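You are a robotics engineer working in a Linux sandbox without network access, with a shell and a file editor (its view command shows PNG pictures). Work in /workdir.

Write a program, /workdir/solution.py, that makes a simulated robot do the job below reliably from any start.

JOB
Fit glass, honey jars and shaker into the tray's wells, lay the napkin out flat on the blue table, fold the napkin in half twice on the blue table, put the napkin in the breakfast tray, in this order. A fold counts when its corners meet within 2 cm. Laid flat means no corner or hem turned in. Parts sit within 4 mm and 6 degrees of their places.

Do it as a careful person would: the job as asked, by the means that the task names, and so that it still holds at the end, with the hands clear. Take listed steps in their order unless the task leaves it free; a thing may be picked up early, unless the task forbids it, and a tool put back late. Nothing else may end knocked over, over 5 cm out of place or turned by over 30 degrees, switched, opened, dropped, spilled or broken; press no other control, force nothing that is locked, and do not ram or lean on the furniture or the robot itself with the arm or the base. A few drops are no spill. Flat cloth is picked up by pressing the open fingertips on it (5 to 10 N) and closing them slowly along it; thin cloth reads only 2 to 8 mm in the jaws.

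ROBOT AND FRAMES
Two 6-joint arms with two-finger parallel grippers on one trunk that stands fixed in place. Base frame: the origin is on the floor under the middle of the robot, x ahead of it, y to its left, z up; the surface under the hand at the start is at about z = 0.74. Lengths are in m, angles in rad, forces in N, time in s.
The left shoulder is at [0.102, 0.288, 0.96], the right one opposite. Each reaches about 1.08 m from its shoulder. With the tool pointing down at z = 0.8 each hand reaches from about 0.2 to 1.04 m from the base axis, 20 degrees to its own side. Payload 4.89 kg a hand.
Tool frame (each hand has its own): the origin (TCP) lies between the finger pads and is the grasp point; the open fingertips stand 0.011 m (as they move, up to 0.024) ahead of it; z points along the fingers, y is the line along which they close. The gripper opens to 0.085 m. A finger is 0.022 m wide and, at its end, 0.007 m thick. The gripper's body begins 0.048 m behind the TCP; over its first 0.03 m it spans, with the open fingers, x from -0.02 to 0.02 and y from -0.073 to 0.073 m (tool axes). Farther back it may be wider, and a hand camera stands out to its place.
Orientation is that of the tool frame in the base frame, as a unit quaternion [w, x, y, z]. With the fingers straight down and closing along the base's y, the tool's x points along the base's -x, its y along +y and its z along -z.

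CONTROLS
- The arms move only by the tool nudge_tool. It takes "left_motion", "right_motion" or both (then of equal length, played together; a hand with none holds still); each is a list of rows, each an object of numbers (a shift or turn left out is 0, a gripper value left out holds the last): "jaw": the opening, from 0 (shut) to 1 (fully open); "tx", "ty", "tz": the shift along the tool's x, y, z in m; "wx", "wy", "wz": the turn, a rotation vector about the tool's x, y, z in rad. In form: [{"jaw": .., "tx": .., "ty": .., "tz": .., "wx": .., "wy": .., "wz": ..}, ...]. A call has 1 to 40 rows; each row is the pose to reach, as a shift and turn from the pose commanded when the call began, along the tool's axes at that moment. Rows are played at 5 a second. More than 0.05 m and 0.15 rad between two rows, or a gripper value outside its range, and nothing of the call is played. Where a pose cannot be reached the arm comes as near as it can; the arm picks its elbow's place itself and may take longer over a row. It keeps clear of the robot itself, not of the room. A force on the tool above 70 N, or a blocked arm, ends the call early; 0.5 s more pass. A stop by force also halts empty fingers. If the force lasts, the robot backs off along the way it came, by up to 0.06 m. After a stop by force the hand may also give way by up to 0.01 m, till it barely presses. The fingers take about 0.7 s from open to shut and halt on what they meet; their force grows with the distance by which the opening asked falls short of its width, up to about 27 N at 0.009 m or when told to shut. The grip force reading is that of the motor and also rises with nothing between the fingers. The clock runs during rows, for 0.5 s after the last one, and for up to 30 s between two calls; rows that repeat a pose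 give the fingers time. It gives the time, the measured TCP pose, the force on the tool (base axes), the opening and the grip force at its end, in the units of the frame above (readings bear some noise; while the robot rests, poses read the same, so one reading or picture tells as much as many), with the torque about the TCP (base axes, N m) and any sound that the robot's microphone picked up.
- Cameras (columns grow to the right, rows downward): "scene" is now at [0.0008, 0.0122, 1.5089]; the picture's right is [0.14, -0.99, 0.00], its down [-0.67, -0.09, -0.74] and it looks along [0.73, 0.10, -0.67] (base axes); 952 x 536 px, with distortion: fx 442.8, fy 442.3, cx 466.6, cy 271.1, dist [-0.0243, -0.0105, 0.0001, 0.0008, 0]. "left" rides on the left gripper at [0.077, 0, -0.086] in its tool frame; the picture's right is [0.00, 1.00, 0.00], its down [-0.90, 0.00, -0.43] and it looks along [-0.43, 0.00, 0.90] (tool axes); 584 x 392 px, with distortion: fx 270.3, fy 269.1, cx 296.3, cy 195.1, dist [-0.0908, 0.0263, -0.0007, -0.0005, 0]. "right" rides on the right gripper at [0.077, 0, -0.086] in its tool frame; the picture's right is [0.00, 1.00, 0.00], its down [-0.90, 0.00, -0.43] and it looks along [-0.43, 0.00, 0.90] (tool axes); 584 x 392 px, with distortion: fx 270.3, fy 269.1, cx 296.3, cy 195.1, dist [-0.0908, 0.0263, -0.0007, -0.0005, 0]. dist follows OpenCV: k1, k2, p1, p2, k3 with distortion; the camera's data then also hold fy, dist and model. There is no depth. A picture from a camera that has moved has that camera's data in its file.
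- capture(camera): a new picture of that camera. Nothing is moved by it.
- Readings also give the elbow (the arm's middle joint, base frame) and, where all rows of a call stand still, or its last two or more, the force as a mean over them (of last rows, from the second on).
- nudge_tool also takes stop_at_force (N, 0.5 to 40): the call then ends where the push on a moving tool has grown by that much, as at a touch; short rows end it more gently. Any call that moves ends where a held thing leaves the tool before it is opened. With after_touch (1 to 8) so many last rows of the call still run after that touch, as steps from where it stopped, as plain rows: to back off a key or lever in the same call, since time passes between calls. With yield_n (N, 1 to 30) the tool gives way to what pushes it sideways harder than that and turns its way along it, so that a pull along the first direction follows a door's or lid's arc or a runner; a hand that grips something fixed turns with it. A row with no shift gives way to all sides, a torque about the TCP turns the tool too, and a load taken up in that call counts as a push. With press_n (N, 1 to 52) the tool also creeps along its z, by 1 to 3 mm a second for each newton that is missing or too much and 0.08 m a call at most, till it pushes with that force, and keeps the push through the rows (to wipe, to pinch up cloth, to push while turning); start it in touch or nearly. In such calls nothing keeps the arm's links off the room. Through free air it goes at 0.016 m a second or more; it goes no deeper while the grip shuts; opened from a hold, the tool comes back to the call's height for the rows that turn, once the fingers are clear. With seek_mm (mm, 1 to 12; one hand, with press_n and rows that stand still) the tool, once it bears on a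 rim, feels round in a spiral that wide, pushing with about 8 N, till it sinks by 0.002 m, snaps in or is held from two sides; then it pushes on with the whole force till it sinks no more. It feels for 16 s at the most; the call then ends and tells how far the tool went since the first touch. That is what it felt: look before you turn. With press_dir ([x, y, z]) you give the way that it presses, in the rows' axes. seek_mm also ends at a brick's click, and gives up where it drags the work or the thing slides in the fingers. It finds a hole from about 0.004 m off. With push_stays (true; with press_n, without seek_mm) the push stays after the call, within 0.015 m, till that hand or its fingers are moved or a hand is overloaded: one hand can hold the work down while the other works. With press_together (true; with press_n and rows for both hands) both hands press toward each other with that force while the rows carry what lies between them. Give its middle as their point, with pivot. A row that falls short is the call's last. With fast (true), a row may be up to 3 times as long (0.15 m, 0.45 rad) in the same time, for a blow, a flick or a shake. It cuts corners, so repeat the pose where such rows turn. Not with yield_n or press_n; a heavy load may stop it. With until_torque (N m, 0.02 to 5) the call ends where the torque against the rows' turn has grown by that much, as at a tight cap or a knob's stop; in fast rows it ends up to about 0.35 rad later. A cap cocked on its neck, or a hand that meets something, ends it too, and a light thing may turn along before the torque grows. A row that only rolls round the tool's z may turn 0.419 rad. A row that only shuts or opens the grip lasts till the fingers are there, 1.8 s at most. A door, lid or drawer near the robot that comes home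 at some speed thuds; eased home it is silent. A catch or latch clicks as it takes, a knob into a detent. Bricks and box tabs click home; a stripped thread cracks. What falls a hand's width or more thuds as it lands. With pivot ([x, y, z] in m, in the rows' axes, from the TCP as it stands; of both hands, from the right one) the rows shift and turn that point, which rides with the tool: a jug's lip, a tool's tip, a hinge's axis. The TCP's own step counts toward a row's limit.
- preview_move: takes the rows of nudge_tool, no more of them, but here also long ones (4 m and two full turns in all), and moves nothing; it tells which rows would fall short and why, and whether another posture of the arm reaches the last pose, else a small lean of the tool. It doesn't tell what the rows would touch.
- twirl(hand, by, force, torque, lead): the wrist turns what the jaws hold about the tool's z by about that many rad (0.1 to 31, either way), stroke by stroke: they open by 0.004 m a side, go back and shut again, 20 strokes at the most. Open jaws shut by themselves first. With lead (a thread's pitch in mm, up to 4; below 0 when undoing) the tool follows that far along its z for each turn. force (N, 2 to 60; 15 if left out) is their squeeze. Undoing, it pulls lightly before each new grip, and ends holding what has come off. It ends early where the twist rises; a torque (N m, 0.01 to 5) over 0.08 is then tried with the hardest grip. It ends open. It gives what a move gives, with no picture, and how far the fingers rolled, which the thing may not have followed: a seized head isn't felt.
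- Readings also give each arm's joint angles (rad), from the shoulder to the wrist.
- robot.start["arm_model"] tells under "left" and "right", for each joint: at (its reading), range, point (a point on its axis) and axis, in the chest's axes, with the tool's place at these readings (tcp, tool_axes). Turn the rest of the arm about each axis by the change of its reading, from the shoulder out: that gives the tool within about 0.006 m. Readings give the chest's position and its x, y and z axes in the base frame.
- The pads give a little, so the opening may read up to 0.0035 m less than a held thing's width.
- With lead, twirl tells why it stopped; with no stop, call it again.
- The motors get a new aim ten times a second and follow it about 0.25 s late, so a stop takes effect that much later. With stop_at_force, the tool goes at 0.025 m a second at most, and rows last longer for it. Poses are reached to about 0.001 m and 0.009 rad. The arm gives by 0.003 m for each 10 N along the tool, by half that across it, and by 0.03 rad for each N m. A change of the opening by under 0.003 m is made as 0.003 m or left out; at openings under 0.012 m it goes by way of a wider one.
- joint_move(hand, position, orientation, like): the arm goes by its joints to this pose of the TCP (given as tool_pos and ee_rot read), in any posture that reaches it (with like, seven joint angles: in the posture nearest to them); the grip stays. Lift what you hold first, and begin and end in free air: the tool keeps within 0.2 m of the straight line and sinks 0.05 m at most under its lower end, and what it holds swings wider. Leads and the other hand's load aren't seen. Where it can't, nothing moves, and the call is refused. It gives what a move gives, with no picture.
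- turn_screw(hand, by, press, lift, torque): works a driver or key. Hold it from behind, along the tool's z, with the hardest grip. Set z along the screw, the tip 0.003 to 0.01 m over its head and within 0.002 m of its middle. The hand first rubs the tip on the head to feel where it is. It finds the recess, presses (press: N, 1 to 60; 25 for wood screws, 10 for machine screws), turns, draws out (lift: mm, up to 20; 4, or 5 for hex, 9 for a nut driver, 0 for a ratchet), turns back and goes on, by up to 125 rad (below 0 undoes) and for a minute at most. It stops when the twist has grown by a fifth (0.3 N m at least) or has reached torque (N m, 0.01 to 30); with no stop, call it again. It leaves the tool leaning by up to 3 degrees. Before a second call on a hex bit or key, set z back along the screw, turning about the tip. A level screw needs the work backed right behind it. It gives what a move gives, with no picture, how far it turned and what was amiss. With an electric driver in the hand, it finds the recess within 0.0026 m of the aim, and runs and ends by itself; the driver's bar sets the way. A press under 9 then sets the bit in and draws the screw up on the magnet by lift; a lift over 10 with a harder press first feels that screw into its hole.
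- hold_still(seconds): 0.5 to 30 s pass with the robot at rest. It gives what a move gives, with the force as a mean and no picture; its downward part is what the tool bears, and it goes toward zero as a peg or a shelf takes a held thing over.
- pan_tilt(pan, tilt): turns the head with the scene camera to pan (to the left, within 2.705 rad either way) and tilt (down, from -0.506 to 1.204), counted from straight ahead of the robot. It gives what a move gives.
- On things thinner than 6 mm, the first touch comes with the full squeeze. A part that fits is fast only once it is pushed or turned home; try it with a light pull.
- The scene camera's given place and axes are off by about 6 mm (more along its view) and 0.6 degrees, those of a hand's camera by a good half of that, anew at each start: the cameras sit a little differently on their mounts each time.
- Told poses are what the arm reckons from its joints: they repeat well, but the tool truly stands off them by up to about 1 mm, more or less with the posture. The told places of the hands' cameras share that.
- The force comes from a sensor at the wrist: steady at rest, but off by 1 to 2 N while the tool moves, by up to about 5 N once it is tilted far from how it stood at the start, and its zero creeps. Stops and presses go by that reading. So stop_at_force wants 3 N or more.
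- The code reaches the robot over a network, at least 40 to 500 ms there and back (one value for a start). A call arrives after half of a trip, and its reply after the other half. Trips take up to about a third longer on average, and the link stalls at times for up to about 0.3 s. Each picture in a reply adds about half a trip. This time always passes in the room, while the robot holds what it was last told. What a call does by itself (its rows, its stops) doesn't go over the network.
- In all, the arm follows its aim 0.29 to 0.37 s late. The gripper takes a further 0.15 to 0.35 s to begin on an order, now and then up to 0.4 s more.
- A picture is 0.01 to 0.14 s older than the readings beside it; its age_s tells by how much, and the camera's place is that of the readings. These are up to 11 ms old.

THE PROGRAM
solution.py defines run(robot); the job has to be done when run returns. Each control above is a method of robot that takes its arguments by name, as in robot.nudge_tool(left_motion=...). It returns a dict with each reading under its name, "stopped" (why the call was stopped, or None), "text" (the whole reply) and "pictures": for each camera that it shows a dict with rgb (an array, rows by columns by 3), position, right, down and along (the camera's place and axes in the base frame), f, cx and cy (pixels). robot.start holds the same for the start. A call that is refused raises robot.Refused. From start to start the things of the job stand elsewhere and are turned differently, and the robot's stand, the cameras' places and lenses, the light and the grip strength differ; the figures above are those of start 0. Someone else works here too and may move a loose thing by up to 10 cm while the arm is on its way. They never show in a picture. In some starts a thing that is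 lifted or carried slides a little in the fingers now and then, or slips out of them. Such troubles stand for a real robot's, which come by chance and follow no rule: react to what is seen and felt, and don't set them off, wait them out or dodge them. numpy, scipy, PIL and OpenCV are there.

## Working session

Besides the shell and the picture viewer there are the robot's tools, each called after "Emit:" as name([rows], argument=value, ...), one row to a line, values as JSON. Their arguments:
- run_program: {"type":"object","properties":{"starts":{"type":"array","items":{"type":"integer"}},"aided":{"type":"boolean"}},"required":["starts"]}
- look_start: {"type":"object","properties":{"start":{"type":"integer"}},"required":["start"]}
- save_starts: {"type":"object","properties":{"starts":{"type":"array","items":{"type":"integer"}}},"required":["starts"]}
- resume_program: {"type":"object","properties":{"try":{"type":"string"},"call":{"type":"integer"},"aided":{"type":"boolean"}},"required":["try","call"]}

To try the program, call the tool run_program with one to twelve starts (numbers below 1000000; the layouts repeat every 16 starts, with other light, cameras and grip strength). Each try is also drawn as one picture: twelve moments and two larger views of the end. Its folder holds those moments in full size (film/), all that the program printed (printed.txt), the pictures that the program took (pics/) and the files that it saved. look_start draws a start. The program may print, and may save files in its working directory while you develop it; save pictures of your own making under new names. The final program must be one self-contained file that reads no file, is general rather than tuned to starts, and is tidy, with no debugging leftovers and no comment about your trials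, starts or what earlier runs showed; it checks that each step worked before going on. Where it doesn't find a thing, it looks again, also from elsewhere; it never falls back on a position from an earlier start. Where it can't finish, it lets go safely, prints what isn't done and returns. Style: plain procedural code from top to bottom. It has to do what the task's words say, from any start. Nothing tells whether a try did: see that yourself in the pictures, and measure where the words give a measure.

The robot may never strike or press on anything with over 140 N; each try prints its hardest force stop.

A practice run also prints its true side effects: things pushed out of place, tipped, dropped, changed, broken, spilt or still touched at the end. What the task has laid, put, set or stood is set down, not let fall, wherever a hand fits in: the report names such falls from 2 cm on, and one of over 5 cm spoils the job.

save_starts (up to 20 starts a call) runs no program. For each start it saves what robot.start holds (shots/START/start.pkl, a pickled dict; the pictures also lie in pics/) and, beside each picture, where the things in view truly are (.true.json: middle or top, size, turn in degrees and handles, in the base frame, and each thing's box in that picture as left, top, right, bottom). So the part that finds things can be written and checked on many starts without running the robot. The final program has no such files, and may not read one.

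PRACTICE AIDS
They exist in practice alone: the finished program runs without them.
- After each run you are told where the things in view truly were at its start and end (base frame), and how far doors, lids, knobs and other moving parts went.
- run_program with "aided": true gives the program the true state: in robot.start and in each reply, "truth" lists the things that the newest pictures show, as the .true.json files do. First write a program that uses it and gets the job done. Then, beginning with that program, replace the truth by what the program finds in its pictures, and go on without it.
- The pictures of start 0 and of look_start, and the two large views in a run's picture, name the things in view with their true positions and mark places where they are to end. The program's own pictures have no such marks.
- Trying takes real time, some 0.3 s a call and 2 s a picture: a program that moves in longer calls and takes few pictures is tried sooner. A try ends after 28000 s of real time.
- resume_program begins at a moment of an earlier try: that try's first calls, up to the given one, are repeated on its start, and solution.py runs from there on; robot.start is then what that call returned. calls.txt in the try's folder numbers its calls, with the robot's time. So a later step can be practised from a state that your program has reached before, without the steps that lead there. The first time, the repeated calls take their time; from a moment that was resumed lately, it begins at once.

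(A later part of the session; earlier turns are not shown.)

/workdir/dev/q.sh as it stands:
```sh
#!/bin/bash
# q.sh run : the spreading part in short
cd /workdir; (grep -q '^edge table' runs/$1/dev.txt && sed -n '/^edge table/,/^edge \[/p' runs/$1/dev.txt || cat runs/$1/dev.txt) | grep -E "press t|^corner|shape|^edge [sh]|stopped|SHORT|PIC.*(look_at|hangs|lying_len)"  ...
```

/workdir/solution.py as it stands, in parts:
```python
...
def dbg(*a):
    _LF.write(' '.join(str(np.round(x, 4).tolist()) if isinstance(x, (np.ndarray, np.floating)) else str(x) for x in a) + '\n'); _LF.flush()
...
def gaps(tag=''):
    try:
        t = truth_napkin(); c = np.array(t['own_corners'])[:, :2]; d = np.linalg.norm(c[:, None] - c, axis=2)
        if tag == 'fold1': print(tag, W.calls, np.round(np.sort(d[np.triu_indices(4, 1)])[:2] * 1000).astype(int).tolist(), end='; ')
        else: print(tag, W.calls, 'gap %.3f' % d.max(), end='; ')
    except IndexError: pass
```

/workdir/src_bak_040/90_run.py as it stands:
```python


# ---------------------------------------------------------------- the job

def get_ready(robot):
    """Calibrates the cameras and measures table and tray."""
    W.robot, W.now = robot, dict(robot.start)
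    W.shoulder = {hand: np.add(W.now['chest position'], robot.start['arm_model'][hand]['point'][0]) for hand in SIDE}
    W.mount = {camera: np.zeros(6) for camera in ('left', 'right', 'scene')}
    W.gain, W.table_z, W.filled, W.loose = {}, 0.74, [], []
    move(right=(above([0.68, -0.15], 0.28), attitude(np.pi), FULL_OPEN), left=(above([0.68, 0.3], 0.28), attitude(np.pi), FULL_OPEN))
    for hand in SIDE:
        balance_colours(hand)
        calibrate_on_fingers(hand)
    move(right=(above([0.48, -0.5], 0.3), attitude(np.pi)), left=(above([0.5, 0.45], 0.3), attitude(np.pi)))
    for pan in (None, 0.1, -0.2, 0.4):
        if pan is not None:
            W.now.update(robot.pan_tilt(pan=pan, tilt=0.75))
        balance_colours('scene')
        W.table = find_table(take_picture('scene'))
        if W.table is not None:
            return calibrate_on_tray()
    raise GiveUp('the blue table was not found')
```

```bash
cd /workdir && cat src/60_napkin.py src/90_run.py dev/wrap.py dev/res.sh dev/ev.py
```

```text
# ---------------------------------------------------------------- the napkin

PINCH_WIDTH = 0.044
OVERHANG = 0.021
SCOOP_SWING = 1.27
NAPKIN_ROW = -0.038


def bench(x, y=0.0):
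    """A place on the free part of the table: x from its near edge, y from a line as nearly ahead of the robot as there is room for."""
    return np.array([W.table[0, 0] + x, np.clip(0.0, W.table[0, 1] + 0.22, W.tray[1] - 0.4) + y])


def look_at_napkin(size=NAPKIN_SIDE, height=0.002):
    """Takes the right hand away and looks down on the whole napkin; returns the picture and the outline."""
    for attempt, shift in enumerate(((0, 0), (0, 0), (0.06, 0.08), (0.06, -0.08))):
        if attempt == 1:
            size = NAPKIN_SIDE
            napkin_outline(take_picture('scene'))
        R = attitude(np.pi, -0.1)
        p = within_reach('left', above(W.napkin + shift - [0.3 * size, 0], 0.13 + 0.8 * size), R)
        move(left=(p, R, FULL_OPEN), right=(above([0.55, -0.45], 0.3), attitude(np.pi), FULL_OPEN))
        view = take_picture('left')
        outline = napkin_outline(view, height)
        if outline is not None and in_sight(view, widened(outline, 0.005)).all():
            return view, outline
    raise GiveUp('the napkin was not found')


def has_shape(outline, depth, breadth, tolerance):
    """Whether the outline is a clean rectangle with these parts of the napkin's side."""
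    box = quadrangle(outline)
    excess = side_lengths(box) - NAPKIN_SIDE * np.array([depth, breadth, depth, breadth])
    dbg('shape', box.ravel(), excess, 'mis %.4f' % misshape(outline, box))
    return misshape(outline, box) < tolerance and abs(excess).max() < max(0.014, tolerance + 0.004)


def corner_pair(corners, outline):
    """Two corners that seem to share a hem, for the left and the right hand, and which way round the outline that hem runs."""
    pairs = []
    for a, b, way in product(corners, corners, (1, -1)):
        span, arc = np.linalg.norm(b.tip - a.tip), 0.001 * ((way * (b.place - a.place)) % len(outline))
        uncrossed = b.tip[1] - a.tip[1] < 0.1 * span and a.edges[::way][0][1] < 0.5 and b.edges[::-way][0][1] > -0.5
        if 0.12 < span < NAPKIN_SIDE + 0.02 and uncrossed and gets_to('left', a, way) and gets_to('right', b, way):
            awkward = 2 * (b.tip[1] - a.tip[1]) / span + 0.5 * (way < 0)
            doubtful = 2.5 * (arc < NAPKIN_SIDE - 0.025 and arc < 1.05 * span)
            doubtful += 4 * sum(np.linalg.norm(tip - corner.tip) < 0.05 for tip in W.missed_corners for corner in (a, b))
            pairs.append((a.flaw + b.flaw - 8 * span + 3 * arc / span + awkward + doubtful, a, b, way))
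    dbg('corners', [(round(p[0], 1), p[1].tip.round(2).tolist(), p[2].tip.round(2).tolist(), p[3]) for p in sorted(pairs, key=lambda pair: pair[0])[:3]])
    return min(pairs, key=lambda pair: pair[0])[1:] if pairs else None


def reaching(hand, xy, heading):
    """The most upright attitude with this heading and level fingertips in which the hand gets to xy."""
    for lean in np.arange(0.0, 0.55, 0.1):
        R = attitude(heading, lean * np.sign(direction(heading) @ (xy - W.shoulder[hand][:2])))
        if stretch(hand, *tips_at(xy, 0.09, R)) < 0.995:
            break
    return R


def corner_attitude(hand, corner, way):
    """The attitude in which the fingers close along the hem that leads to the other hand."""
    return reaching(hand, corner.tip, bearing(corner.edges[::way * SIDE[hand]][0]) - SIDE[hand] * np.pi / 2)


def gets_to(hand, corner, way):
    return stretch(hand, *tips_at(corner.tip, 0.03, corner_attitude(hand, corner, way))) < 1


def draw_out(hand, corner, heading):
    """Draws a corner out from the layers round it, under one edge of the shut fingertips; returns where it is then."""
    inward = unit(corner.edges.sum(0))
    away = inward if inward @ unit(corner.tip - W.shoulder[hand][:2]) > -0.5 else -inward
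    R = swung(heading + np.clip(np.arctan(np.tan(bearing(inward) - heading)), -0.8, 0.8), 0.3 * away)
    goal = np.clip(corner.tip - 0.06 * inward, W.table[0] + 0.03, [W.table[0, 0] + 0.38, W.tray[1] - 0.23])
    slide_cloth({hand: (corner.tip + 0.013 * inward + 0.0105 * away, R)}, 0.0, goal - corner.tip)
    return goal


def take_corner(hand, corner, way):
    """Pinches up a corner and no other layer; returns whether it is held."""
    crowded = False
    for attempt in range(5):
        R = corner_attitude(hand, corner, way)
        move(**{hand: (*tips_at(corner.tip, 0.09, R), FULL_OPEN)})
        view = take_picture(hand)
        outline = napkin_outline(view)
        seen = [] if outline is None else [c for c in hem_corners(view, outline)
                                           if np.linalg.norm(c.tip - corner.tip) < 0.09 and c.edges[0] @ corner.edges[0] > 0.7]
        dbg('corner', hand, corner.tip, [(c.tip.round(3).tolist(), c.edges[0].round(2).tolist(), c.free.round(3).tolist(), round(c.flaw, 1)) for c in seen])
        if not seen:
            break
        corner = seen[0]
        R, (hem, body) = corner_attitude(hand, corner, way), corner.edges[::way * SIDE[hand]]
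        if crowded or (attempt < 2 and (corner.free[::way * SIDE[hand]] < [0.055, 0.04]).any()):
            corner.tip, crowded = draw_out(hand, corner, attitude_angles(R)[0]), False
            continue
        pinch(hand, corner.tip + (PINCH_WIDTH / 2 + 0.008) * hem + 0.013 * body, R, PINCH_WIDTH)
        if 1.5 * PLY < width(hand) < 3 * PLY:
            return True
        crowded = width(hand) > 3 * PLY
        undo_pinch(hand, PINCH_WIDTH)
    W.missed_corners.append(corner.tip)
    return False


def lying_length():
    """How far from the near edge the napkin reaches over the table between the two hands."""
    view, cells = take_picture('scene'), grid(bench(0.1, -0.11), bench(0.5, 0.111), 0.005)
    reach = ((seen_from_above(view, is_yellow(view), cells) > 0.5) * (cells[..., 0] - W.table[0, 0])).max(0)
    dbg('edge hang', reach[::5])
    return np.quantile(reach, 0.3)


def take_corners(left_corner, right_corner, way):
    corners = {'left': left_corner, 'right': right_corner}
    move(**{hand: (*tips_at(c.tip + [0, 0.04 * SIDE[hand]], 0.16, corner_attitude(hand, c, way)), FULL_OPEN) for hand, c in corners.items()})
    return all(take_corner(hand, corners[hand], way) for hand in ('right', 'left'))


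def take_ends(outline, attempt):
    """Pinches up whatever lies at two ends of the heap, other ends with each attempt."""
    slant = 0.45 * np.sin(2.0 * attempt)
    across, polygon = direction(np.pi / 2 + slant), (1000 * outline[::4]).astype(np.float32)
    cells = np.array([xy for xy in grid(outline.min(0), np.minimum(outline.max(0), bench(0.39, 1)), 0.006).reshape(-1, 2)
                      if all(cv2.pointPolygonTest(polygon, 1000 * (xy + s * 0.024 * across), True) > 5 for s in (1, -1))])
    if not len(cells):
        return False
    for aside in (0.7 * (-1) ** attempt, 0.0):
        ends = {hand: cells[(cells @ (side * across + aside * left_of(across))).argmax()] for hand, side in SIDE.items()}
        if (ends['left'] - ends['right']) @ across > 0.14:
            break
    spots = {hand: (xy, reaching(hand, xy, np.pi + slant)) for hand, xy in ends.items()}
    if come_down(spots, PINCH_WIDTH, (0.16,)):
        return False
    for hand, spot in spots.items():
        pinch(hand, *spot, PINCH_WIDTH)
    return holds_cloth(SIDE)


def spread():
    """Lets the napkin hang from both hands and lays it down toward the robot.

    The pinched hem is let go beyond the table's edge, where it falls open, as long as enough of the napkin stays on the table.
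    """
    def carry(half, *stations, **how):
        """Stations hold the distance from the table's near edge, the height and the fingers' swing."""
        return move(**how, **{hand: [tips_at(bench(x, SIDE[hand] * half), height, attitude(np.pi, -swing))
                                     for x, height, swing in stations] for hand in SIDE})

    half = min(0.13, np.linalg.norm(pose('left')[0] - pose('right')[0]) / 2 + 0.03)
    stopped = rise(SIDE, 0.12) or carry(half, (0.2, 0.385, 0.3), (0.26, 0.39, 0.5), step=0.03)
    if not stopped:
        carry(0.25, (0.26, 0.39, 0.5), step=0.004, stop=3.5)
        half = (pose('left')[0][1] - pose('right')[0][1]) / 2 - 0.002
        dbg('edge span', half, W.now['left_ft_force'], W.now['right_ft_force'])
    stopped = stopped or not holds_cloth(SIDE) or carry(half, (0.4, 0.39, 0.9), step=0.03)
    stopped = stopped or carry(half, (0.35, 0.34, 0.75), (0.15, 0.147, 0.45), (0.06, 0.037, 0.3), (-0.02, 0.024, 0.3), step=0.03)
    spare = -0.1 if stopped else np.clip(lying_length() - 0.275, -0.1, 0.06)
    carry(half, (-0.02 - spare, 0.017, 0.3), step=0.03)
    W.napkin = bench(0.18)


def draw_onto_table(outline):
    """Draws a napkin that hangs over the near edge back onto the table, if it lies open by its far corners to square it up."""
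    far = {hand: outline[(outline @ [1, SIDE[hand]]).argmax()] for hand in SIDE}
    middle, hem, R = (far['left'] + far['right']) / 2, far['left'] - far['right'], attitude(np.pi, -0.45)
    if hem[1] > 0.26 and outline[:, 0].max() - middle[0] < 0.07:
        shift = np.maximum(bench(NAPKIN_SIDE + 0.02) - middle, [abs(hem[0]) / 2, -1])
        spots = {hand: (xy + [-0.03, -0.04 * SIDE[hand]], R) for hand, xy in far.items()}
        slide_cloth(spots, 0.03, shift, np.clip(np.pi / 2 - bearing(hem), -0.3, 0.3))
    else:
        tip = outline[outline[:, 0].argmax()]
        shift = np.array([np.clip(bench(0.41)[0] - tip[0], 0.02, 0.14), 0.0])
        slide_cloth({'left' if tip[1] > 0 else 'right': (tip - [0.03, 0], R)}, 0.03, shift)
    W.napkin = W.napkin + shift * [0.5, 1]


def lay_flat():
    """Spreads the napkin, as often as it takes; returns its outline."""
    misses, W.missed_corners = 0, []
    for attempt in range(20):
        view, outline = look_at_napkin()
        nearest, farthest = outline[:, 0].min() - W.table[0, 0], outline[:, 0].max() - W.table[0, 0]
        if nearest < 0.005 and farthest < NAPKIN_SIDE + 0.035:
            draw_onto_table(outline)
        elif nearest >= 0.005 and has_shape(outline, 1, 1, 0.007 if attempt < 12 else 0.01):
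            return outline
        else:
            pair = corner_pair(hem_corners(view, outline), outline) if misses < 3 else None
            if take_corners(*pair) if pair else take_ends(outline, attempt):
                misses, W.missed_corners = 0, []
                spread()
            else:
                misses += 1
            release_cloth(SIDE, 0.04)
    raise GiveUp('the napkin could not be spread out')


def far_end(box):
    """The middle of the box's far side, and the way toward it."""
    far = (box[1] + box[2]) / 2
    return far, unit(far - (box[0] + box[3]) / 2)


def bring_to_edge(box, length):
    """Slides the napkin till the side from the box's last corner to its first stands out a little over the near edge."""
    broad = np.linalg.norm(box[2] - box[1]) > 0.75 * NAPKIN_SIDE
    for _ in range(5):
        far, ahead = far_end(box)
        near, yaw = far - length * ahead, bearing(ahead)
        dbg('edge', near, yaw)
        askew = abs(yaw) * np.linalg.norm(box[2] - box[1]) / 2
        if abs(near[0] - bench(-OVERHANG)[0]) + askew < 0.007 and abs(near[1] - bench(0)[1]) < 0.025:
            return box
        if broad:
            hold, R = 0.05, attitude(np.pi + yaw)
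            spots = {hand: (near + hold * ahead + 0.12 * side * left_of(ahead), R) for hand, side in SIDE.items()}
        elif length > 0.75 * NAPKIN_SIDE:
            hold, R = 0.18, attitude(np.pi + yaw, -0.35)
            spots = {hand: (near + (hold + 0.125 * side) * ahead, R) for hand, side in SIDE.items()}
        else:
            hold, spots = 0.05, {'left': (near + 0.05 * ahead, attitude(np.pi + yaw))}
        slide_cloth(spots, 0.06, bench(hold - OVERHANG) - near - hold * ahead, -yaw)
        W.napkin = bench(length / 2)
        box = quadrangle(look_at_napkin(length)[1])
    raise GiveUp("the napkin could not be brought to the table's edge")


def follow_far_end(far, ahead, half):
    """The middle of the lying end and the way toward it, measured anew: each hand's camera looks for the corner below it."""
    corners, shifts = {}, []
    for hand, side in SIDE.items():
        view, guess = take_picture(hand), far + side * half * left_of(ahead)
        cells = grid(guess - 0.05, guess + 0.05, 0.001)
        cloth = cv2.morphologyEx((seen_from_above(view, is_yellow(view), cells, 0.002) > 0.5).astype(np.uint8), cv2.MORPH_OPEN, np.ones((3, 3)))
        tip = cells.reshape(-1, 2)[((cells - guess + 0.1 * ahead) @ (ahead + side * left_of(ahead)) * cloth).argmax()]
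        if np.linalg.norm(tip - guess) < 0.04 and in_sight(view, tip + 0.005 * direction(np.arange(8) * np.pi / 4)).all():
            corners[hand] = tip
            shifts.append(tip - guess)
    dbg('edge far', far, bearing(ahead), {h: c.round(4).tolist() for h, c in corners.items()})
    if len(corners) == 2:
        ahead = left_of(unit(corners['right'] - corners['left']))
    return far + np.mean(shifts, 0) if shifts else far, ahead


def fold_over(box):
    """Takes the overhanging end by its corners and lays it on the far end; returns whether it was taken."""
    far, ahead = far_end(box)
    half = np.linalg.norm(box[2] - box[1]) / 2
    grips = {hand: far - NAPKIN_SIDE * ahead + side * (half - 0.017) * left_of(ahead) for hand, side in SIDE.items()}

    def splayed(hand, swing):
        """The attitude that keeps the two wrists well apart."""
        return swung(bearing(ahead) + SIDE[hand] * np.pi / 2, swing * ahead) @ turn(y=-np.clip(4.3 * (0.186 - half), 0.0, 0.4))

    depth = {hand: bite_line(splayed(hand, SCOOP_SWING)) - xy[0] for hand, xy in grips.items()}

    def carry(*stations, step=0.03):
        """Stations hold the hem's distance from the far end, its height and the fingers' swing."""
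        return move(step=step, **{hand: [tips_at(far - (back + depth[hand] * (1 - 2 * back / NAPKIN_SIDE)) * ahead + side * (half - 0.017) * left_of(ahead),
                                                 height, splayed(hand, swing)) for back, height, swing in stations] for hand, side in SIDE.items()})

    move(**{hand: (above(xy + [0, 0.08 * SIDE[hand]], 0.2), attitude(SIDE[hand] * np.pi / 2)) for hand, xy in grips.items()})
    if not scoop_at_edge({hand: (xy[1], splayed(hand, SCOOP_SWING)) for hand, xy in grips.items()}):
        release_cloth(SIDE, 0.04)
        return False
    carry((NAPKIN_SIDE + 0.108, 0.08, 0.8))
    far = far - 0.13 * ahead
    carry((0.275, 0.135, 0.5), (0.185, 0.178, 0.1), (0.105, 0.125, -0.25))
    for station in ((0.035, 0.047, -0.3), (0.012, 0.021, -0.3), (0.003, 0.012, -0.3)):
        far, ahead = follow_far_end(far, ahead, half)
        carry(station, step=0.02)
    release_cloth(SIDE, 0.012)
    W.napkin = far - NAPKIN_SIDE / 4 * ahead
    return True


def fold(outline, number):
    """Makes the first or the second fold; returns the new outline, or None if the fold is not true."""
    box = np.roll(quadrangle(outline), 1 - number, 0)
    for _ in range(3):
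        folded = fold_over(bring_to_edge(box, NAPKIN_SIDE))
        outline = look_at_napkin(NAPKIN_SIDE / (number if folded else 1))[1]
        if folded:
            gaps(f'fold{number}')
            return outline if has_shape(outline, 0.5, 1 / number, 0.016) else None
        box = quadrangle(outline)
    return None


def draw_into_tray(box):
    """Takes the overhanging fold by its faces and draws the napkin after it, over the rim onto the tray's open floor."""
    grip = np.array([W.table[0, 0], (box[0, 1] + box[3, 1]) / 2])

    def station(xy, height, trail, swing):
        return tips_at(xy, height, swung(trail - np.pi / 2, swing * direction(trail)))

    def in_tray(across, height, swing):
        return station(tray_point(W.tray, NAPKIN_ROW, across), height, W.tray[2] - np.pi / 2, swing)

    move(left=station(grip - [0.03, 0], 0.15, 0.0, 0.6))
    if not scoop_at_edge({'left': (grip[1], station(grip, 0, 0.0, SCOOP_SWING)[1])}):
        return release_cloth(['left'], 0.04)
    move(step=0.025, left=[station(grip + [0.01, 0.0], 0.06, 0.0, 0.9), station(grip + [0.07, 0.12], 0.08, -0.8, 0.8), in_tray(-0.22, 0.08, 0.8)])
    move(step=0.02, left=[in_tray(-0.02, 0.06, 0.7), in_tray(0.05, 0.03, 0.55), in_tray(0.07, 0.02, 0.5)])
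    release_cloth(['left'], 0.016)
    W.napkin = tray_point(W.tray, NAPKIN_ROW, 0)


def lies_in_tray(outline):
    """Whether the outline keeps to the tray's open floor."""
    along, across = in_tray_axes(outline).T
    dbg('edge tray', along.min(), along.max(), across.min(), across.max(), area(outline))
    return along.min() > -TRAY_SIZE[0] / 2 and along.max() < WELL_ROW - 0.03 and abs(across).max() < TRAY_SIZE[1] / 2 - TRAY_WALL / 2


def put_in_tray(outline):
    """Returns whether the napkin lies in the tray with its folds kept."""
    for _ in range(4):
        box = quadrangle(outline)
        if abs(in_tray_axes(box.mean(0))[1]) > TRAY_SIZE[1] / 2:
            box = bring_to_edge(box, side_lengths(box)[::2].mean())
            find_tray()
            draw_into_tray(box)
        else:
            shift = tray_point(W.tray, NAPKIN_ROW, 0.0) - box.mean(0)
            slide_cloth({'left': (box.mean(0) + 0.05 * unit(shift), attitude(np.pi))}, 0.04, shift, level=TRAY_FLOOR + 0.004)
        find_tray()
        outline = look_at_napkin(NAPKIN_SIDE / 2, TRAY_FLOOR + 0.006)[1]
        gaps('tray')
        if abs(area(outline) / (NAPKIN_SIDE / 2) ** 2 - 1) > 0.3:
            return False
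        if lies_in_tray(outline):
            return True
    raise GiveUp('the napkin could not be laid into the tray')


# ---------------------------------------------------------------- the job

def get_ready():
    """Calibrates the cameras and measures table and tray."""
    move(right=(above([0.68, -0.15], 0.28), attitude(np.pi), FULL_OPEN), left=(above([0.68, 0.3], 0.28), attitude(np.pi), FULL_OPEN))
    for hand in SIDE:
        balance_colours(hand)
        calibrate_on_fingers(hand)
    move(right=(above([0.48, -0.5], 0.3), attitude(np.pi)), left=(above([0.5, 0.45], 0.3), attitude(np.pi)))
    for pan in (None, 0.1, -0.2, 0.4):
        if pan is not None:
            W.now.update(W.robot.pan_tilt(pan=pan, tilt=0.75))
        balance_colours('scene')
        view = take_picture('scene')
        W.table = find_table(view)
        if W.table is not None:
            W.napkin = W.table.mean(0)
            napkin_outline(view)
            return calibrate_on_tray()
    raise GiveUp('the blue table was not found')


def let_go_safely():
    """Sets down whatever is still held and takes the hands up."""
    holding = [hand for hand in SIDE if W.now[hand + '_grasp_force'] > 8 and width(hand) > 0.0006]
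    if holding:
        move(step=0.005, stop=5, **{hand: (above(pose(hand)[0], 0.03), pose(hand)[1]) for hand in holding})
        set_jaws(**{hand: width(hand) + 0.008 for hand in holding})
    move(**{hand: (above(p, max(0.22, p[2] - W.table_z)), R) for hand, (p, R) in zip(SIDE, map(pose, SIDE))})


def do_the_job():
    """Takes the steps in their order and counts them in W.done."""
    get_ready()
    for well in range(len(WELLS)):
        fit_into_well(well)
    W.done = 1
    print('items', W.calls, end='; '); W.cloth = True
    measure_front_edge()
    for _ in range(3):
        outline = lay_flat()
        print('flat', W.calls, end='; ')
        W.done = 2
        for number in (1, 2):
            outline = None if outline is None else fold(outline, number)
        if outline is not None:
            W.done = 3
            if put_in_tray(outline):
                break
        W.done = 1
    else:
        raise GiveUp('the folds did not come out true')
    if W.tray_drawn > 0.02:
        shift_tray(W.tray_drawn)
    W.done = 4


def run(robot):
    steps = ("fit glass, honey jars and shaker into the tray's wells", 'lay the napkin out flat', 'fold the napkin twice',
             'put the napkin in the tray')
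    W.robot, W.now = robot, dict(robot.start)
    W.shoulder = {hand: np.add(W.now['chest position'], robot.start['arm_model'][hand]['point'][0]) for hand in SIDE}
    W.mount = {camera: np.zeros(6) for camera in ('left', 'right', 'scene')}
    W.gain, W.table_z, W.filled, W.loose, W.tray_drawn, W.done = {}, 0.74, [], [], 0.0, 0
    try:
        do_the_job()
        print('The job is done.')
    except (GiveUp, robot.Refused) as reason:
        print(f'Stopped: {reason}. Not done: {"; ".join(steps[W.done:])}.')
    let_go_safely()


# ===== development wrapper
import pickle as _pk, time as _tm, traceback as _tb
LOG = []; _LF = open('dev.txt', 'w'); W.truth = None
def dbg(*a):
    _LF.write(' '.join(str(np.round(x, 4).tolist()) if isinstance(x, (np.ndarray, np.floating)) else str(x) for x in a) + '\n'); _LF.flush()
def _state(): return _pk.loads(_pk.dumps({k: x for k, x in vars(W).items() if k not in ('robot', 'now', 'truth')}))
def _who():
    return '<'.join(f.name for f in _tb.extract_stack()[::-1] if f.name not in ('_who', 'take_picture', 'play', 'move', 'run', '_main', 'view_from', '_traced') and f.filename.endswith('solution.py'))[:60]
def _truth():
    out = []
    for t in W.truth or []:
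        if t['name'] == 'napkin': out.append(f"napkin open {t['lies_open']} top {t['top_z']} corners {t['own_corners']}")
        elif 'foot_top_z' in t and not W.__dict__.get('cloth'): out.append(f"{t['name'][:5]} {t['centre'][:2]} z {t['foot_top_z'][0]}" + (f" TILT {t['tilt']}" if t['tilt'] > 1 else ''))
    return '; '.join(out)
def take_picture(camera):
    r = W.robot.capture(camera=camera); W.truth = r.get('truth'); W.calls = W.__dict__.get('calls', 0) + 1
    LOG.append(dict(tag=_who(), camera=camera, pic=r['pictures'][camera], truth=W.truth, now={k: x for k, x in W.now.items() if k not in ('pictures', 'truth')}, state=_state()))
    dbg(f'[{W.calls}] PIC', len(LOG) - 1, camera, _who(), _truth())
    return prepare(r['pictures'][camera], camera)
class _Spy:
    def __init__(s, r): s.r = r; s.start = r.start; s.Refused = r.Refused
    def __getattr__(s, name):
        f = getattr(s.r, name)
        if name == 'capture': return f
        def _traced(**kw):
            t = _tm.time(); r = f(**kw); W.calls = W.__dict__.get('calls', 0) + 1
            hs = [h for h in SIDE if h + '_motion' in kw]
            dbg(f'[{W.calls}]', name[:5], len(kw[hs[0] + '_motion']) if hs else '', _who().split('<')[0], 't', r.get('clock'), {k: v for k, v in kw.items() if 'motion' not in k} or '',
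                *[f"{h[0]} {r[h + '_tool_pos']} w {r[h + '_width']}" for h in hs], (r['stopped'] or '')[:110], *[l for l in r['text'].split('\n') if 'sound' in l.lower() or 'heard' in l.lower()], *['SHORT ' + l[:5] + l[57:150] for l in r['text'].split('\n') if 'out of reach' in l])
            STATES[W.calls] = _state()
            return r
        return _traced
STATES = {}
_main = run
def run(robot):
    try:
        _main(_Spy(robot))
    except GiveUp as e:
        print('GIVEUP', e); dbg('GIVEUP', e)
    except Exception:
        print('CRASH', _tb.format_exc()[-300:]); dbg(_tb.format_exc())
    finally:
        _pk.dump(LOG, open('log.pkl', 'wb')); _pk.dump(STATES, open('states.pkl', 'wb'))
#!/bin/bash
# res.sh main.py RUN:CALL ... : build solution.py with W restored from whichever of these moments it is started at
cd /workdir; m=$1; shift
python3 - "$@" > /tmp/state.py <<'Q'
import sys,pickle,base64,re
out={}
for a in sys.argv[1:]:
    run,call=a.split(':'); call=int(call)
    S=pickle.load(open(f'/workdir/runs/{run}/states.pkl','rb')); st=S[max(c for c in S if c<=call)]; st['calls']=call
    t=[float(l.split()[1]) for l in open(f'/workdir/runs/{run}/calls.txt') if l.split()[0]==str(call)][0]
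    out[t]=st
print('import base64 as _b\ndef restore(robot):\n    S = _pk.loads(_b.b64decode(%r)); vars(W).update(S[min(S, key=lambda t: abs(t - robot.start["clock"]))]); W.robot, W.now, W.cloth = robot, dict(robot.start), True; W.truth=robot.start.get("truth"); vars(W).setdefault("tray_drawn", 0.0)'%base64.b64encode(pickle.dumps(out)))
Q
dev/mk.sh /tmp/state.py dev/cl.py $m
import sys,glob,re
for d in sorted(sum((glob.glob(f'/workdir/runs/{a}*') for a in sys.argv[1:]),[])):
    L=open(d+'/dev.txt').read().split('\n'); ev=[]
    for i,l in enumerate(L):
        n=re.match(r'\[(\d+)\]',l); n=n.group(1) if n else ''
        if l.startswith('edge table'): break
        if 'left the tool' in l: ev.append(f'{n}:OUT({l.split()[3][:8]})')
        if 'seek_mm' in l: ev.append(f'{n}:seek')
        if 'TILT' in l and any(float(x)>10 for x in re.findall(r'TILT ([\d.]+)',l)): ev.append(f'{n}:TILT')
        if l.startswith('edge kept'):
            m=re.search(r'kept (\w+).*?(None|\[.*\])',l); v=None if m.group(2)=='None' else sum(x*x for x in eval(m.group(2)))**.5
            if v is None or v>0.0028: ev.append(f"{m.group(1)[:2]}:{'None' if v is None else round(v*1000,1)}")
        if ' PIC ' in l and 'find_tray<fit_into' in l and ' scene ' in l: ev.append(f'{n}:again')
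    print(d.split('/')[-1],' '.join(ev[:24]))
```

```bash
cd /workdir && python3 dev/ev.py 051; dev/q.sh 051_start25 70; cat dev/tops.py
```

```text
051_start25 ho:None 56:again 94:again
051_start26 73:again 119:seek 124:again
051_start27 
051_start28 
051_start29 
051_start30 85:again
051_start31 
051_start32 104:seek 109:again
051_start33 
051_start34 ho:4.0 76:again 91:again 137:seek 142:again
051_start35 
051_start36 
[144] PIC 58 left look_at_napkin  .25 top .797  [[.855,-.084,.74],[.915,-.179,.743],[.846,-.227,.741],[.706,-.003,.742]]
shape [-.1244,-.1684,-.0989,-.2968] mis .0279
 [((4.7),[.71,-.01],[.84,-.23],1),((6.7),[.71,-.01],[.84,-.23],-1),((7.3),[.94,-.08],[.84,-.23],-1)]
corner right [.8417,-.225] [([.845,-.226],[.45,.89],[.029,.068],(1.2)),([.914,-.177],[-.09,1.0],[.028,.039],(4.5))]
[149] 12 press  r .0 
corner right [.8636,-.2831] [([.862,-.281],[.31,.95],[.07,.07],(1.3))]
[154] 15 press  r .0023 
corner left [.7051,-.0058] [([.669,-.028],[-.11,-.99],[.07,.07],(1.4))]
[158] 15 press  l .0042 
[159] 3 press  l .0448 
corner left [.6687,-.0283] [([.667,-.026],[-.13,-.99],[.07,.07],(1.7))]
[164] 12 press  l .0 
corner left [.6305,.0217] []
[171] PIC 64 left look_at_napkin  .35 top .794  [[.855,-.083,.74],[.918,-.176,.743],[.862,-.28,.741],[.631,-.018,.741]]
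shape [-.1282,-.1348,-.2478,-.0024] mis .0214
 [((8.1),[.94,-.09],[.86,-.28],-1),((9.2),[.63,-.02],[.86,-.28],1)]
corner right [.8598,-.2767] [([.861,-.28],[.26,.97],[.07,.043],(2.6))]
[176] 15 press  r .0019 
corner left [.9406,-.0866] [([.94,-.101],[-.72,.7],[.023,.026],(8.6))]
[179] 7 come_down  l .0  SHORT left  row 3 (row 3: joint 3 at its end (1 is at the shoulder); short by .008 m and .157 rad)
[180] 10 press  l .0  SHORT left  row 6 (row 6: joint 3 at its end (1 is at the shoulder); short by .006 m and .0 rad)
[181] 2 rise  l .0  SHORT left  row 1 (row 1: joint 3 at its end (1 is at the shoulder); short by .03 m and .0 rad)
[182] 4 take_corner  l .0851  SHORT left  row 2 (row 2: joint 3 at its end (1 is at the shoulder); short by .012 m and .122 r
corner left [.98,-.0997] []
[187] PIC 68 left look_at_napkin  .36 top .794  [[.855,-.083,.74],[.918,-.176,.743],[.866,-.282,.741],[.631,-.018,.741]]
shape [-.1191,-.1437,-.2447,.0125] mis .0333
 [((7.7),[.63,-.02],[.86,-.28],1)]
corner right [.8619,-.281] [([.865,-.282],[.44,.9],[.041,.07],(1.2))]
[192] 15 press  r .0019 
corner left [.63,-.0179] [([.626,-.047],[.76,-.65],[.07,.039],(2.2))]
[196] 8 press  l .0 
corner left [.63,-.0519] [([.627,-.049],[.76,-.65],[.07,.044],(1.8))]
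[201] 15 press  l .0019 
edge span .1366 [1.6,-2.1,-.9] [1.3,3.9,.1]
[207] PIC 72 scene lying_length  .77 top .785  [[.926,.168,.741],[.913,-.081,.742],[.569,-.144,.75],[.574,.142,.753]]
edge hang [.31,.3,.305,.305,.305,.305,.305,.31,.315]
[212] PIC 73 left look_at_napkin  .69 top .768  [[.897,.169,.741],[.876,-.077,.742],[.59,-.173,.678],[.592,.172,.666]]
[214] 15 press  l .0304 r .0308 
[217] PIC 74 left look_at_napkin  .86 top .763  [[.996,.156,.741],[.983,-.093,.758],[.629,-.168,.741],[.623,.156,.741]]
shape [-.0014,-.0755,.0036,-.0209] mis .0099
 [((4.1),[.62,.15],[.63,-.19],1),((5.8),[.99,.15],[.99,-.15],-1),((8.2),[.62,.15],[.63,-.19],-1)]
corner right [.6286,-.1887] [([.63,-.183],[1.0,.09],[.055,.07],(1.8))]
[222] 15 press  r .0 
[223] 3 press  r .0441 
corner right [.6299,-.1827] [([.633,-.193],[.99,.12],[.07,.07],(1.8))]
[228] 15 press  r .0019 
corner left [.623,.1527] [([.613,.131],[.15,-.99],[.043,.07],(1.4))]
[232] 10 press  l .0 
corner left [.63,.1663] [([.615,.129],[.23,-.97],[.049,.058],(1.7))]
[237] 10 press  l .0 
corner left [.63,.1607] [([.616,.127],[.27,-.96],[.047,.051],(1.4))]
[242] 15 press  l .0053 
[243] 3 press  l .0441 
corner left [.6159,.1271] [([.613,.124],[.22,-.98],[.055,.07],(1.1))]
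[248] 10 press  l .0 
corner left [.63,.1567] [([.615,.132],[.19,-.98],[.055,.061],(1.4))]
[253] 15 press  l .0019 
edge span .1258 [1.0,-3.5,-1.5] [.5,5.1,.0]
[259] PIC 82 scene lying_length  .86 top .784  [[.93,.177,.741],[.928,-.196,.742],[.572,-.114,.73],[.576,.129,.745]]
edge hang [.315,.32,.32,.32,.32,.32,.315,.315,.315]
[264] PIC 83 left look_at_napkin  .74 top .762  [[.88,.18,.741],[.884,-.192,.742],[.613,-.133,.664],[.607,.157,.649]]
[266] 16 press  l .0304 r .0308 
[269] PIC 84 left look_at_napkin  .95 top .761  [[.995,.186,.741],[.993,-.186,.742],[.622,-.127,.742],[.62,.179,.741]]
shape [.0009,-.0029,.0027,-.0391] mis .0052
 [((1.4),[.99,.18],[.99,-.18],-1),((4.2),[.62,.18],[.62,-.16],1),((9.1),[.62,.18],[.62,-.16],-1)]
corner right [.9884,-.185] [([.991,-.185],[.0,1.0],[.07,.07],(.8))]
[274] 15 press  r .0023 
corner left [.9915,.1823] [([1.001,.172],[-1.0,.02],[.07,.07],(1.2))]
[278] 15 press  l .0034 
[279] 3 press  l .0445 
exec(open('/workdir/dev/off.py').read())
import pickle
from PIL import Image
ims=[]
for r in sys.argv[1:]:
    L=pickle.load(open(f'/workdir/runs/{r}/log.pkl','rb'))
    for i,e in enumerate(L):
        if e['tag'].startswith('look_at') and e['camera']=='left':
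            v=restore(e); im,to=topview(v,(0.56,-0.38),(1.06,0.3),cell=0.0028,ticks=0)
            try:
                for c in napkin_of(e)['own_corners']: cv2.circle(im,to(c),3,(255,0,0),1)
            except Exception: pass
            cv2.putText(im,r[:3]+':'+str(i),(3,14),0,0.5,(255,255,255)); ims.append(im)
ims+= [0*ims[0]]*(-len(ims)%5)
Image.fromarray(np.vstack([np.hstack(ims[k:k+5]) for k in range(0,len(ims),5)])).save('/workdir/v/a.png')
```

```bash
cd /workdir && python3 dev/tops.py 051_start25; dev/q.sh 051_start25 120 | tail -22; grep -n "seek_mm" -B6 -A8 runs/051_start26/dev.txt | cut -c1-220 | head -40
```

```text
[264] PIC 83 left look_at_napkin  .74 top .762  [[.88,.18,.741],[.884,-.192,.742],[.613,-.133,.664],[.607,.157,.649]]
[266] 16 press  l .0304 r .0308 
[269] PIC 84 left look_at_napkin  .95 top .761  [[.995,.186,.741],[.993,-.186,.742],[.622,-.127,.742],[.62,.179,.741]]
shape [.0009,-.0029,.0027,-.0391] mis .0052
 [((1.4),[.99,.18],[.99,-.18],-1),((4.2),[.62,.18],[.62,-.16],1),((9.1),[.62,.18],[.62,-.16],-1)]
corner right [.9884,-.185] [([.991,-.185],[.0,1.0],[.07,.07],(.8))]
[274] 15 press  r .0023 
corner left [.9915,.1823] [([1.001,.172],[-1.0,.02],[.07,.07],(1.2))]
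[278] 15 press  l .0034 
[279] 3 press  l .0445 
corner left [1.001,.1716] [([1.004,.165],[-1.0,.05],[.07,.052],(2.2))]
[283] 9 come_down  l .0  SHORT left  row 5 (row 5: joint 3 at its end (1 is at the shoulder); short by .005 m and .122 rad)
[284] 10 press  l .0 
corner left [.98,.1828] [([1.004,.165],[-1.0,.04],[.064,.045],(2.4))]
[289] 15 press  l .0023 
edge span .1419 [1.6,-2.3,-1.3] [1.1,3.4,.9]
[295] PIC 89 scene lying_length  .86 top .778  [[.6,.147,.769],[.597,-.154,.752],[.882,-.179,.744],[.872,.192,.741]]
edge hang [.27,.265,.27,.27,.27,.265,.265,.265,.26]
[300] PIC 90 left look_at_napkin  .76 top .746  [[.59,.176,.636],[.593,-.186,.649],[.881,-.178,.744],[.868,.192,.741]]
[302] 16 press  l .03 r .0308 
[305] PIC 91 left look_at_napkin  1.0 top .745  [[.616,.19,.741],[.617,-.186,.741],[.995,-.183,.744],[.994,.185,.741]]
shape [.0028,.0005,.0029,.0037] mis .0039
125-[114] nudge 5 insert_thing t 146.1  l [0.9686, 0.5177, 0.827] w 0.0299 
126-[115] nudge 1 bring_foot t 147.0  l [0.9699, 0.5187, 0.8207] w 0.0299 
127-[116] nudge 1 bring_foot t 147.9  l [0.9688, 0.5187, 0.8201] w 0.0299 
128-[117] PIC 47 left insert_thing<fit_into_well<do_the_job break [0.849, 0.423] z 0.74; juice [0.969, 0.336] z 0.746; honey [0.969, 0.402] z 0.746; honey [0.969, 0.464] z 0.746; salt  [0.969, 0.521] z 0.769; napkin open
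129-edge kept shaker [0.0002, 0.0006, 0.0] 0.6913999915122986
130-[118] nudge 10 lower_foot t 149.8 {'stop_at_force': 5} l [0.9693, 0.5179, 0.8116] w 0.0299 stopped in row 6 (left hand): the force on the tool changed by as much as was asked; the commanded pose now li
131:[119] nudge 2 insert_thing t 168.2 {'press_n': 8, 'seek_mm': 6, 'press_dir': [-0.3910111236095488, -3.199600049993978e-05, 0.9203859517560307]} l [0.9748, 0.5203, 0.797] w 0.0299 
132-[120] nudge 2 lower_foot t 169.4 {'stop_at_force': 5} l [0.9749, 0.5203, 0.7971] w 0.0299 stopped in row 2 (left hand): the force on the tool changed by as much as was asked; the commanded pose now li
133-[121] nudge 1 set_jaws t 170.7  l [0.9746, 0.5202, 0.7961] w 0.0349 
134-[122] nudge 2 let_go t 171.7  l [0.975, 0.5203, 0.8791] w 0.0349 
135-[123] PIC 48 left fit_into_well<do_the_job break [0.851, 0.43] z 0.74; juice [0.97, 0.341] z 0.746; honey [0.97, 0.408] z 0.746; honey [0.972, 0.47] z 0.746; salt  [0.975, 0.523] z 0.746; napkin open 0.25 top 0.797 c
136-[124] PIC 49 scene find_tray<fit_into_well<do_the_job break [0.851, 0.43] z 0.74; juice [0.97, 0.341] z 0.746; honey [0.97, 0.408] z 0.746; honey [0.972, 0.47] z 0.746; salt  [0.975, 0.523] z 0.746; napkin open 0.25 
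137-[125] nudge 8 find_tray t 174.4  l [0.8074, 0.4122, 0.9655] w 0.0853 
138-[126] PIC 50 left find_tray<fit_into_well<do_the_job break [0.851, 0.43] z 0.74; juice [0.97, 0.341] z 0.746; honey [0.97, 0.408] z 0.746; honey [0.972, 0.47] z 0.746; salt  [0.975, 0.523] z 0.746; napkin open 0.25 t
139-[127] nudge 5 fit_into_well t 176.3  l [0.9282, 0.5155, 0.8448] w 0.0853 
```

View /workdir/v/a.png

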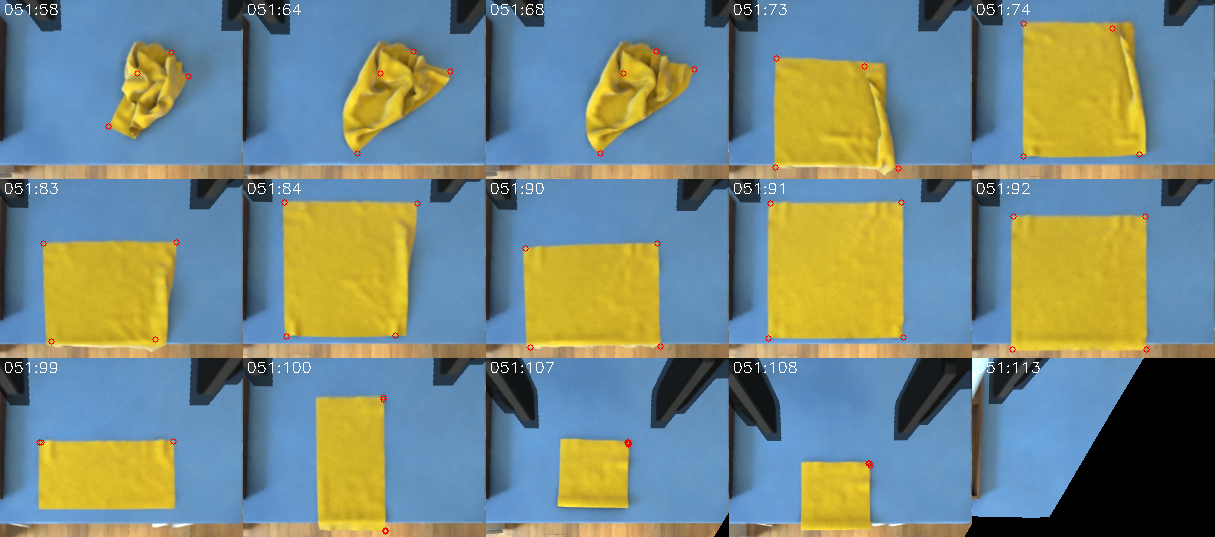

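```bash
cd /workdir && cp -r src src_bak_051 && python3 - <<'Q'
p='src/90_run.py'; s=open(p).read()
s=s.replace("""    except (GiveUp, robot.Refused) as reason:
""","""    except (GiveUp, robot.Refused, ValueError, IndexError, cv2.error) as reason:
""")
open(p,'w').write(s)
Q
cat > dev/final.py <<'Q'
import glob,re,ast,builtins,collections
out=[]
for f in sorted(glob.glob('/workdir/src/*.py')):
    for l in open(f):
        t=l.strip()
        if t.startswith(('dbg(','gaps(','W.response',"print('items'","print('flat'")): continue
        out.append(l)
s=''.join(out); open('/workdir/solution.py','w').write(s)
tree=ast.parse(s)
loads=collections.Counter(n.id for n in ast.walk(tree) if isinstance(n,ast.Name) and isinstance(n.ctx,ast.Load))
defined=set()
for n in ast.walk(tree):
    if isinstance(n,(ast.FunctionDef,ast.ClassDef)): defined.add(n.name)
    elif isinstance(n,ast.Name) and isinstance(n.ctx,ast.Store): defined.add(n.id)
    elif isinstance(n,ast.arg): defined.add(n.arg)
    elif isinstance(n,ast.alias): defined.add(n.asname or n.name)
    elif isinstance(n,ast.ExceptHandler) and n.name: defined.add(n.name)
print('unused',[d for d in defined if not loads[d] and d not in('_','run')])
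print('undefined',[d for d in loads if d not in defined and not hasattr(builtins,d)])
for fn in [n for n in ast.walk(tree) if isinstance(n,ast.FunctionDef)]:
    st={n.id for n in ast.walk(fn) if isinstance(n,ast.Name) and isinstance(n.ctx,ast.Store)}|{a.arg for a in fn.args.args}
    ld={n.id for n in ast.walk(fn) if isinstance(n,ast.Name) and isinstance(n.ctx,ast.Load)}
    if st-ld-{'_'}: print(fn.name,'unused locals',st-ld-{'_'})
at=collections.defaultdict(set)
for n in ast.walk(tree):
    if isinstance(n,ast.Attribute) and isinstance(n.value,ast.Name) and n.value.id=='W': at[n.attr].add(type(n.ctx).__name__)
print('W odd',{k:v for k,v in at.items() if len(v)<2})
print(len(out),'lines; longest',max(map(len,out)), 'over 130:',sum(len(l)>131 for l in out))
Q
python3 dev/final.py; grep -n "dbg\|gaps\|truth\|print(" solution.py
```

```text
unused []
undefined []
attitude_angles unused locals {'x', 'y'}
W odd {}
1409 lines; longest 157 over 130: 25
1406:        print('The job is done.')
1408:        print(f'Stopped: {reason}. Not done: {"; ".join(steps[W.done:])}.')
```

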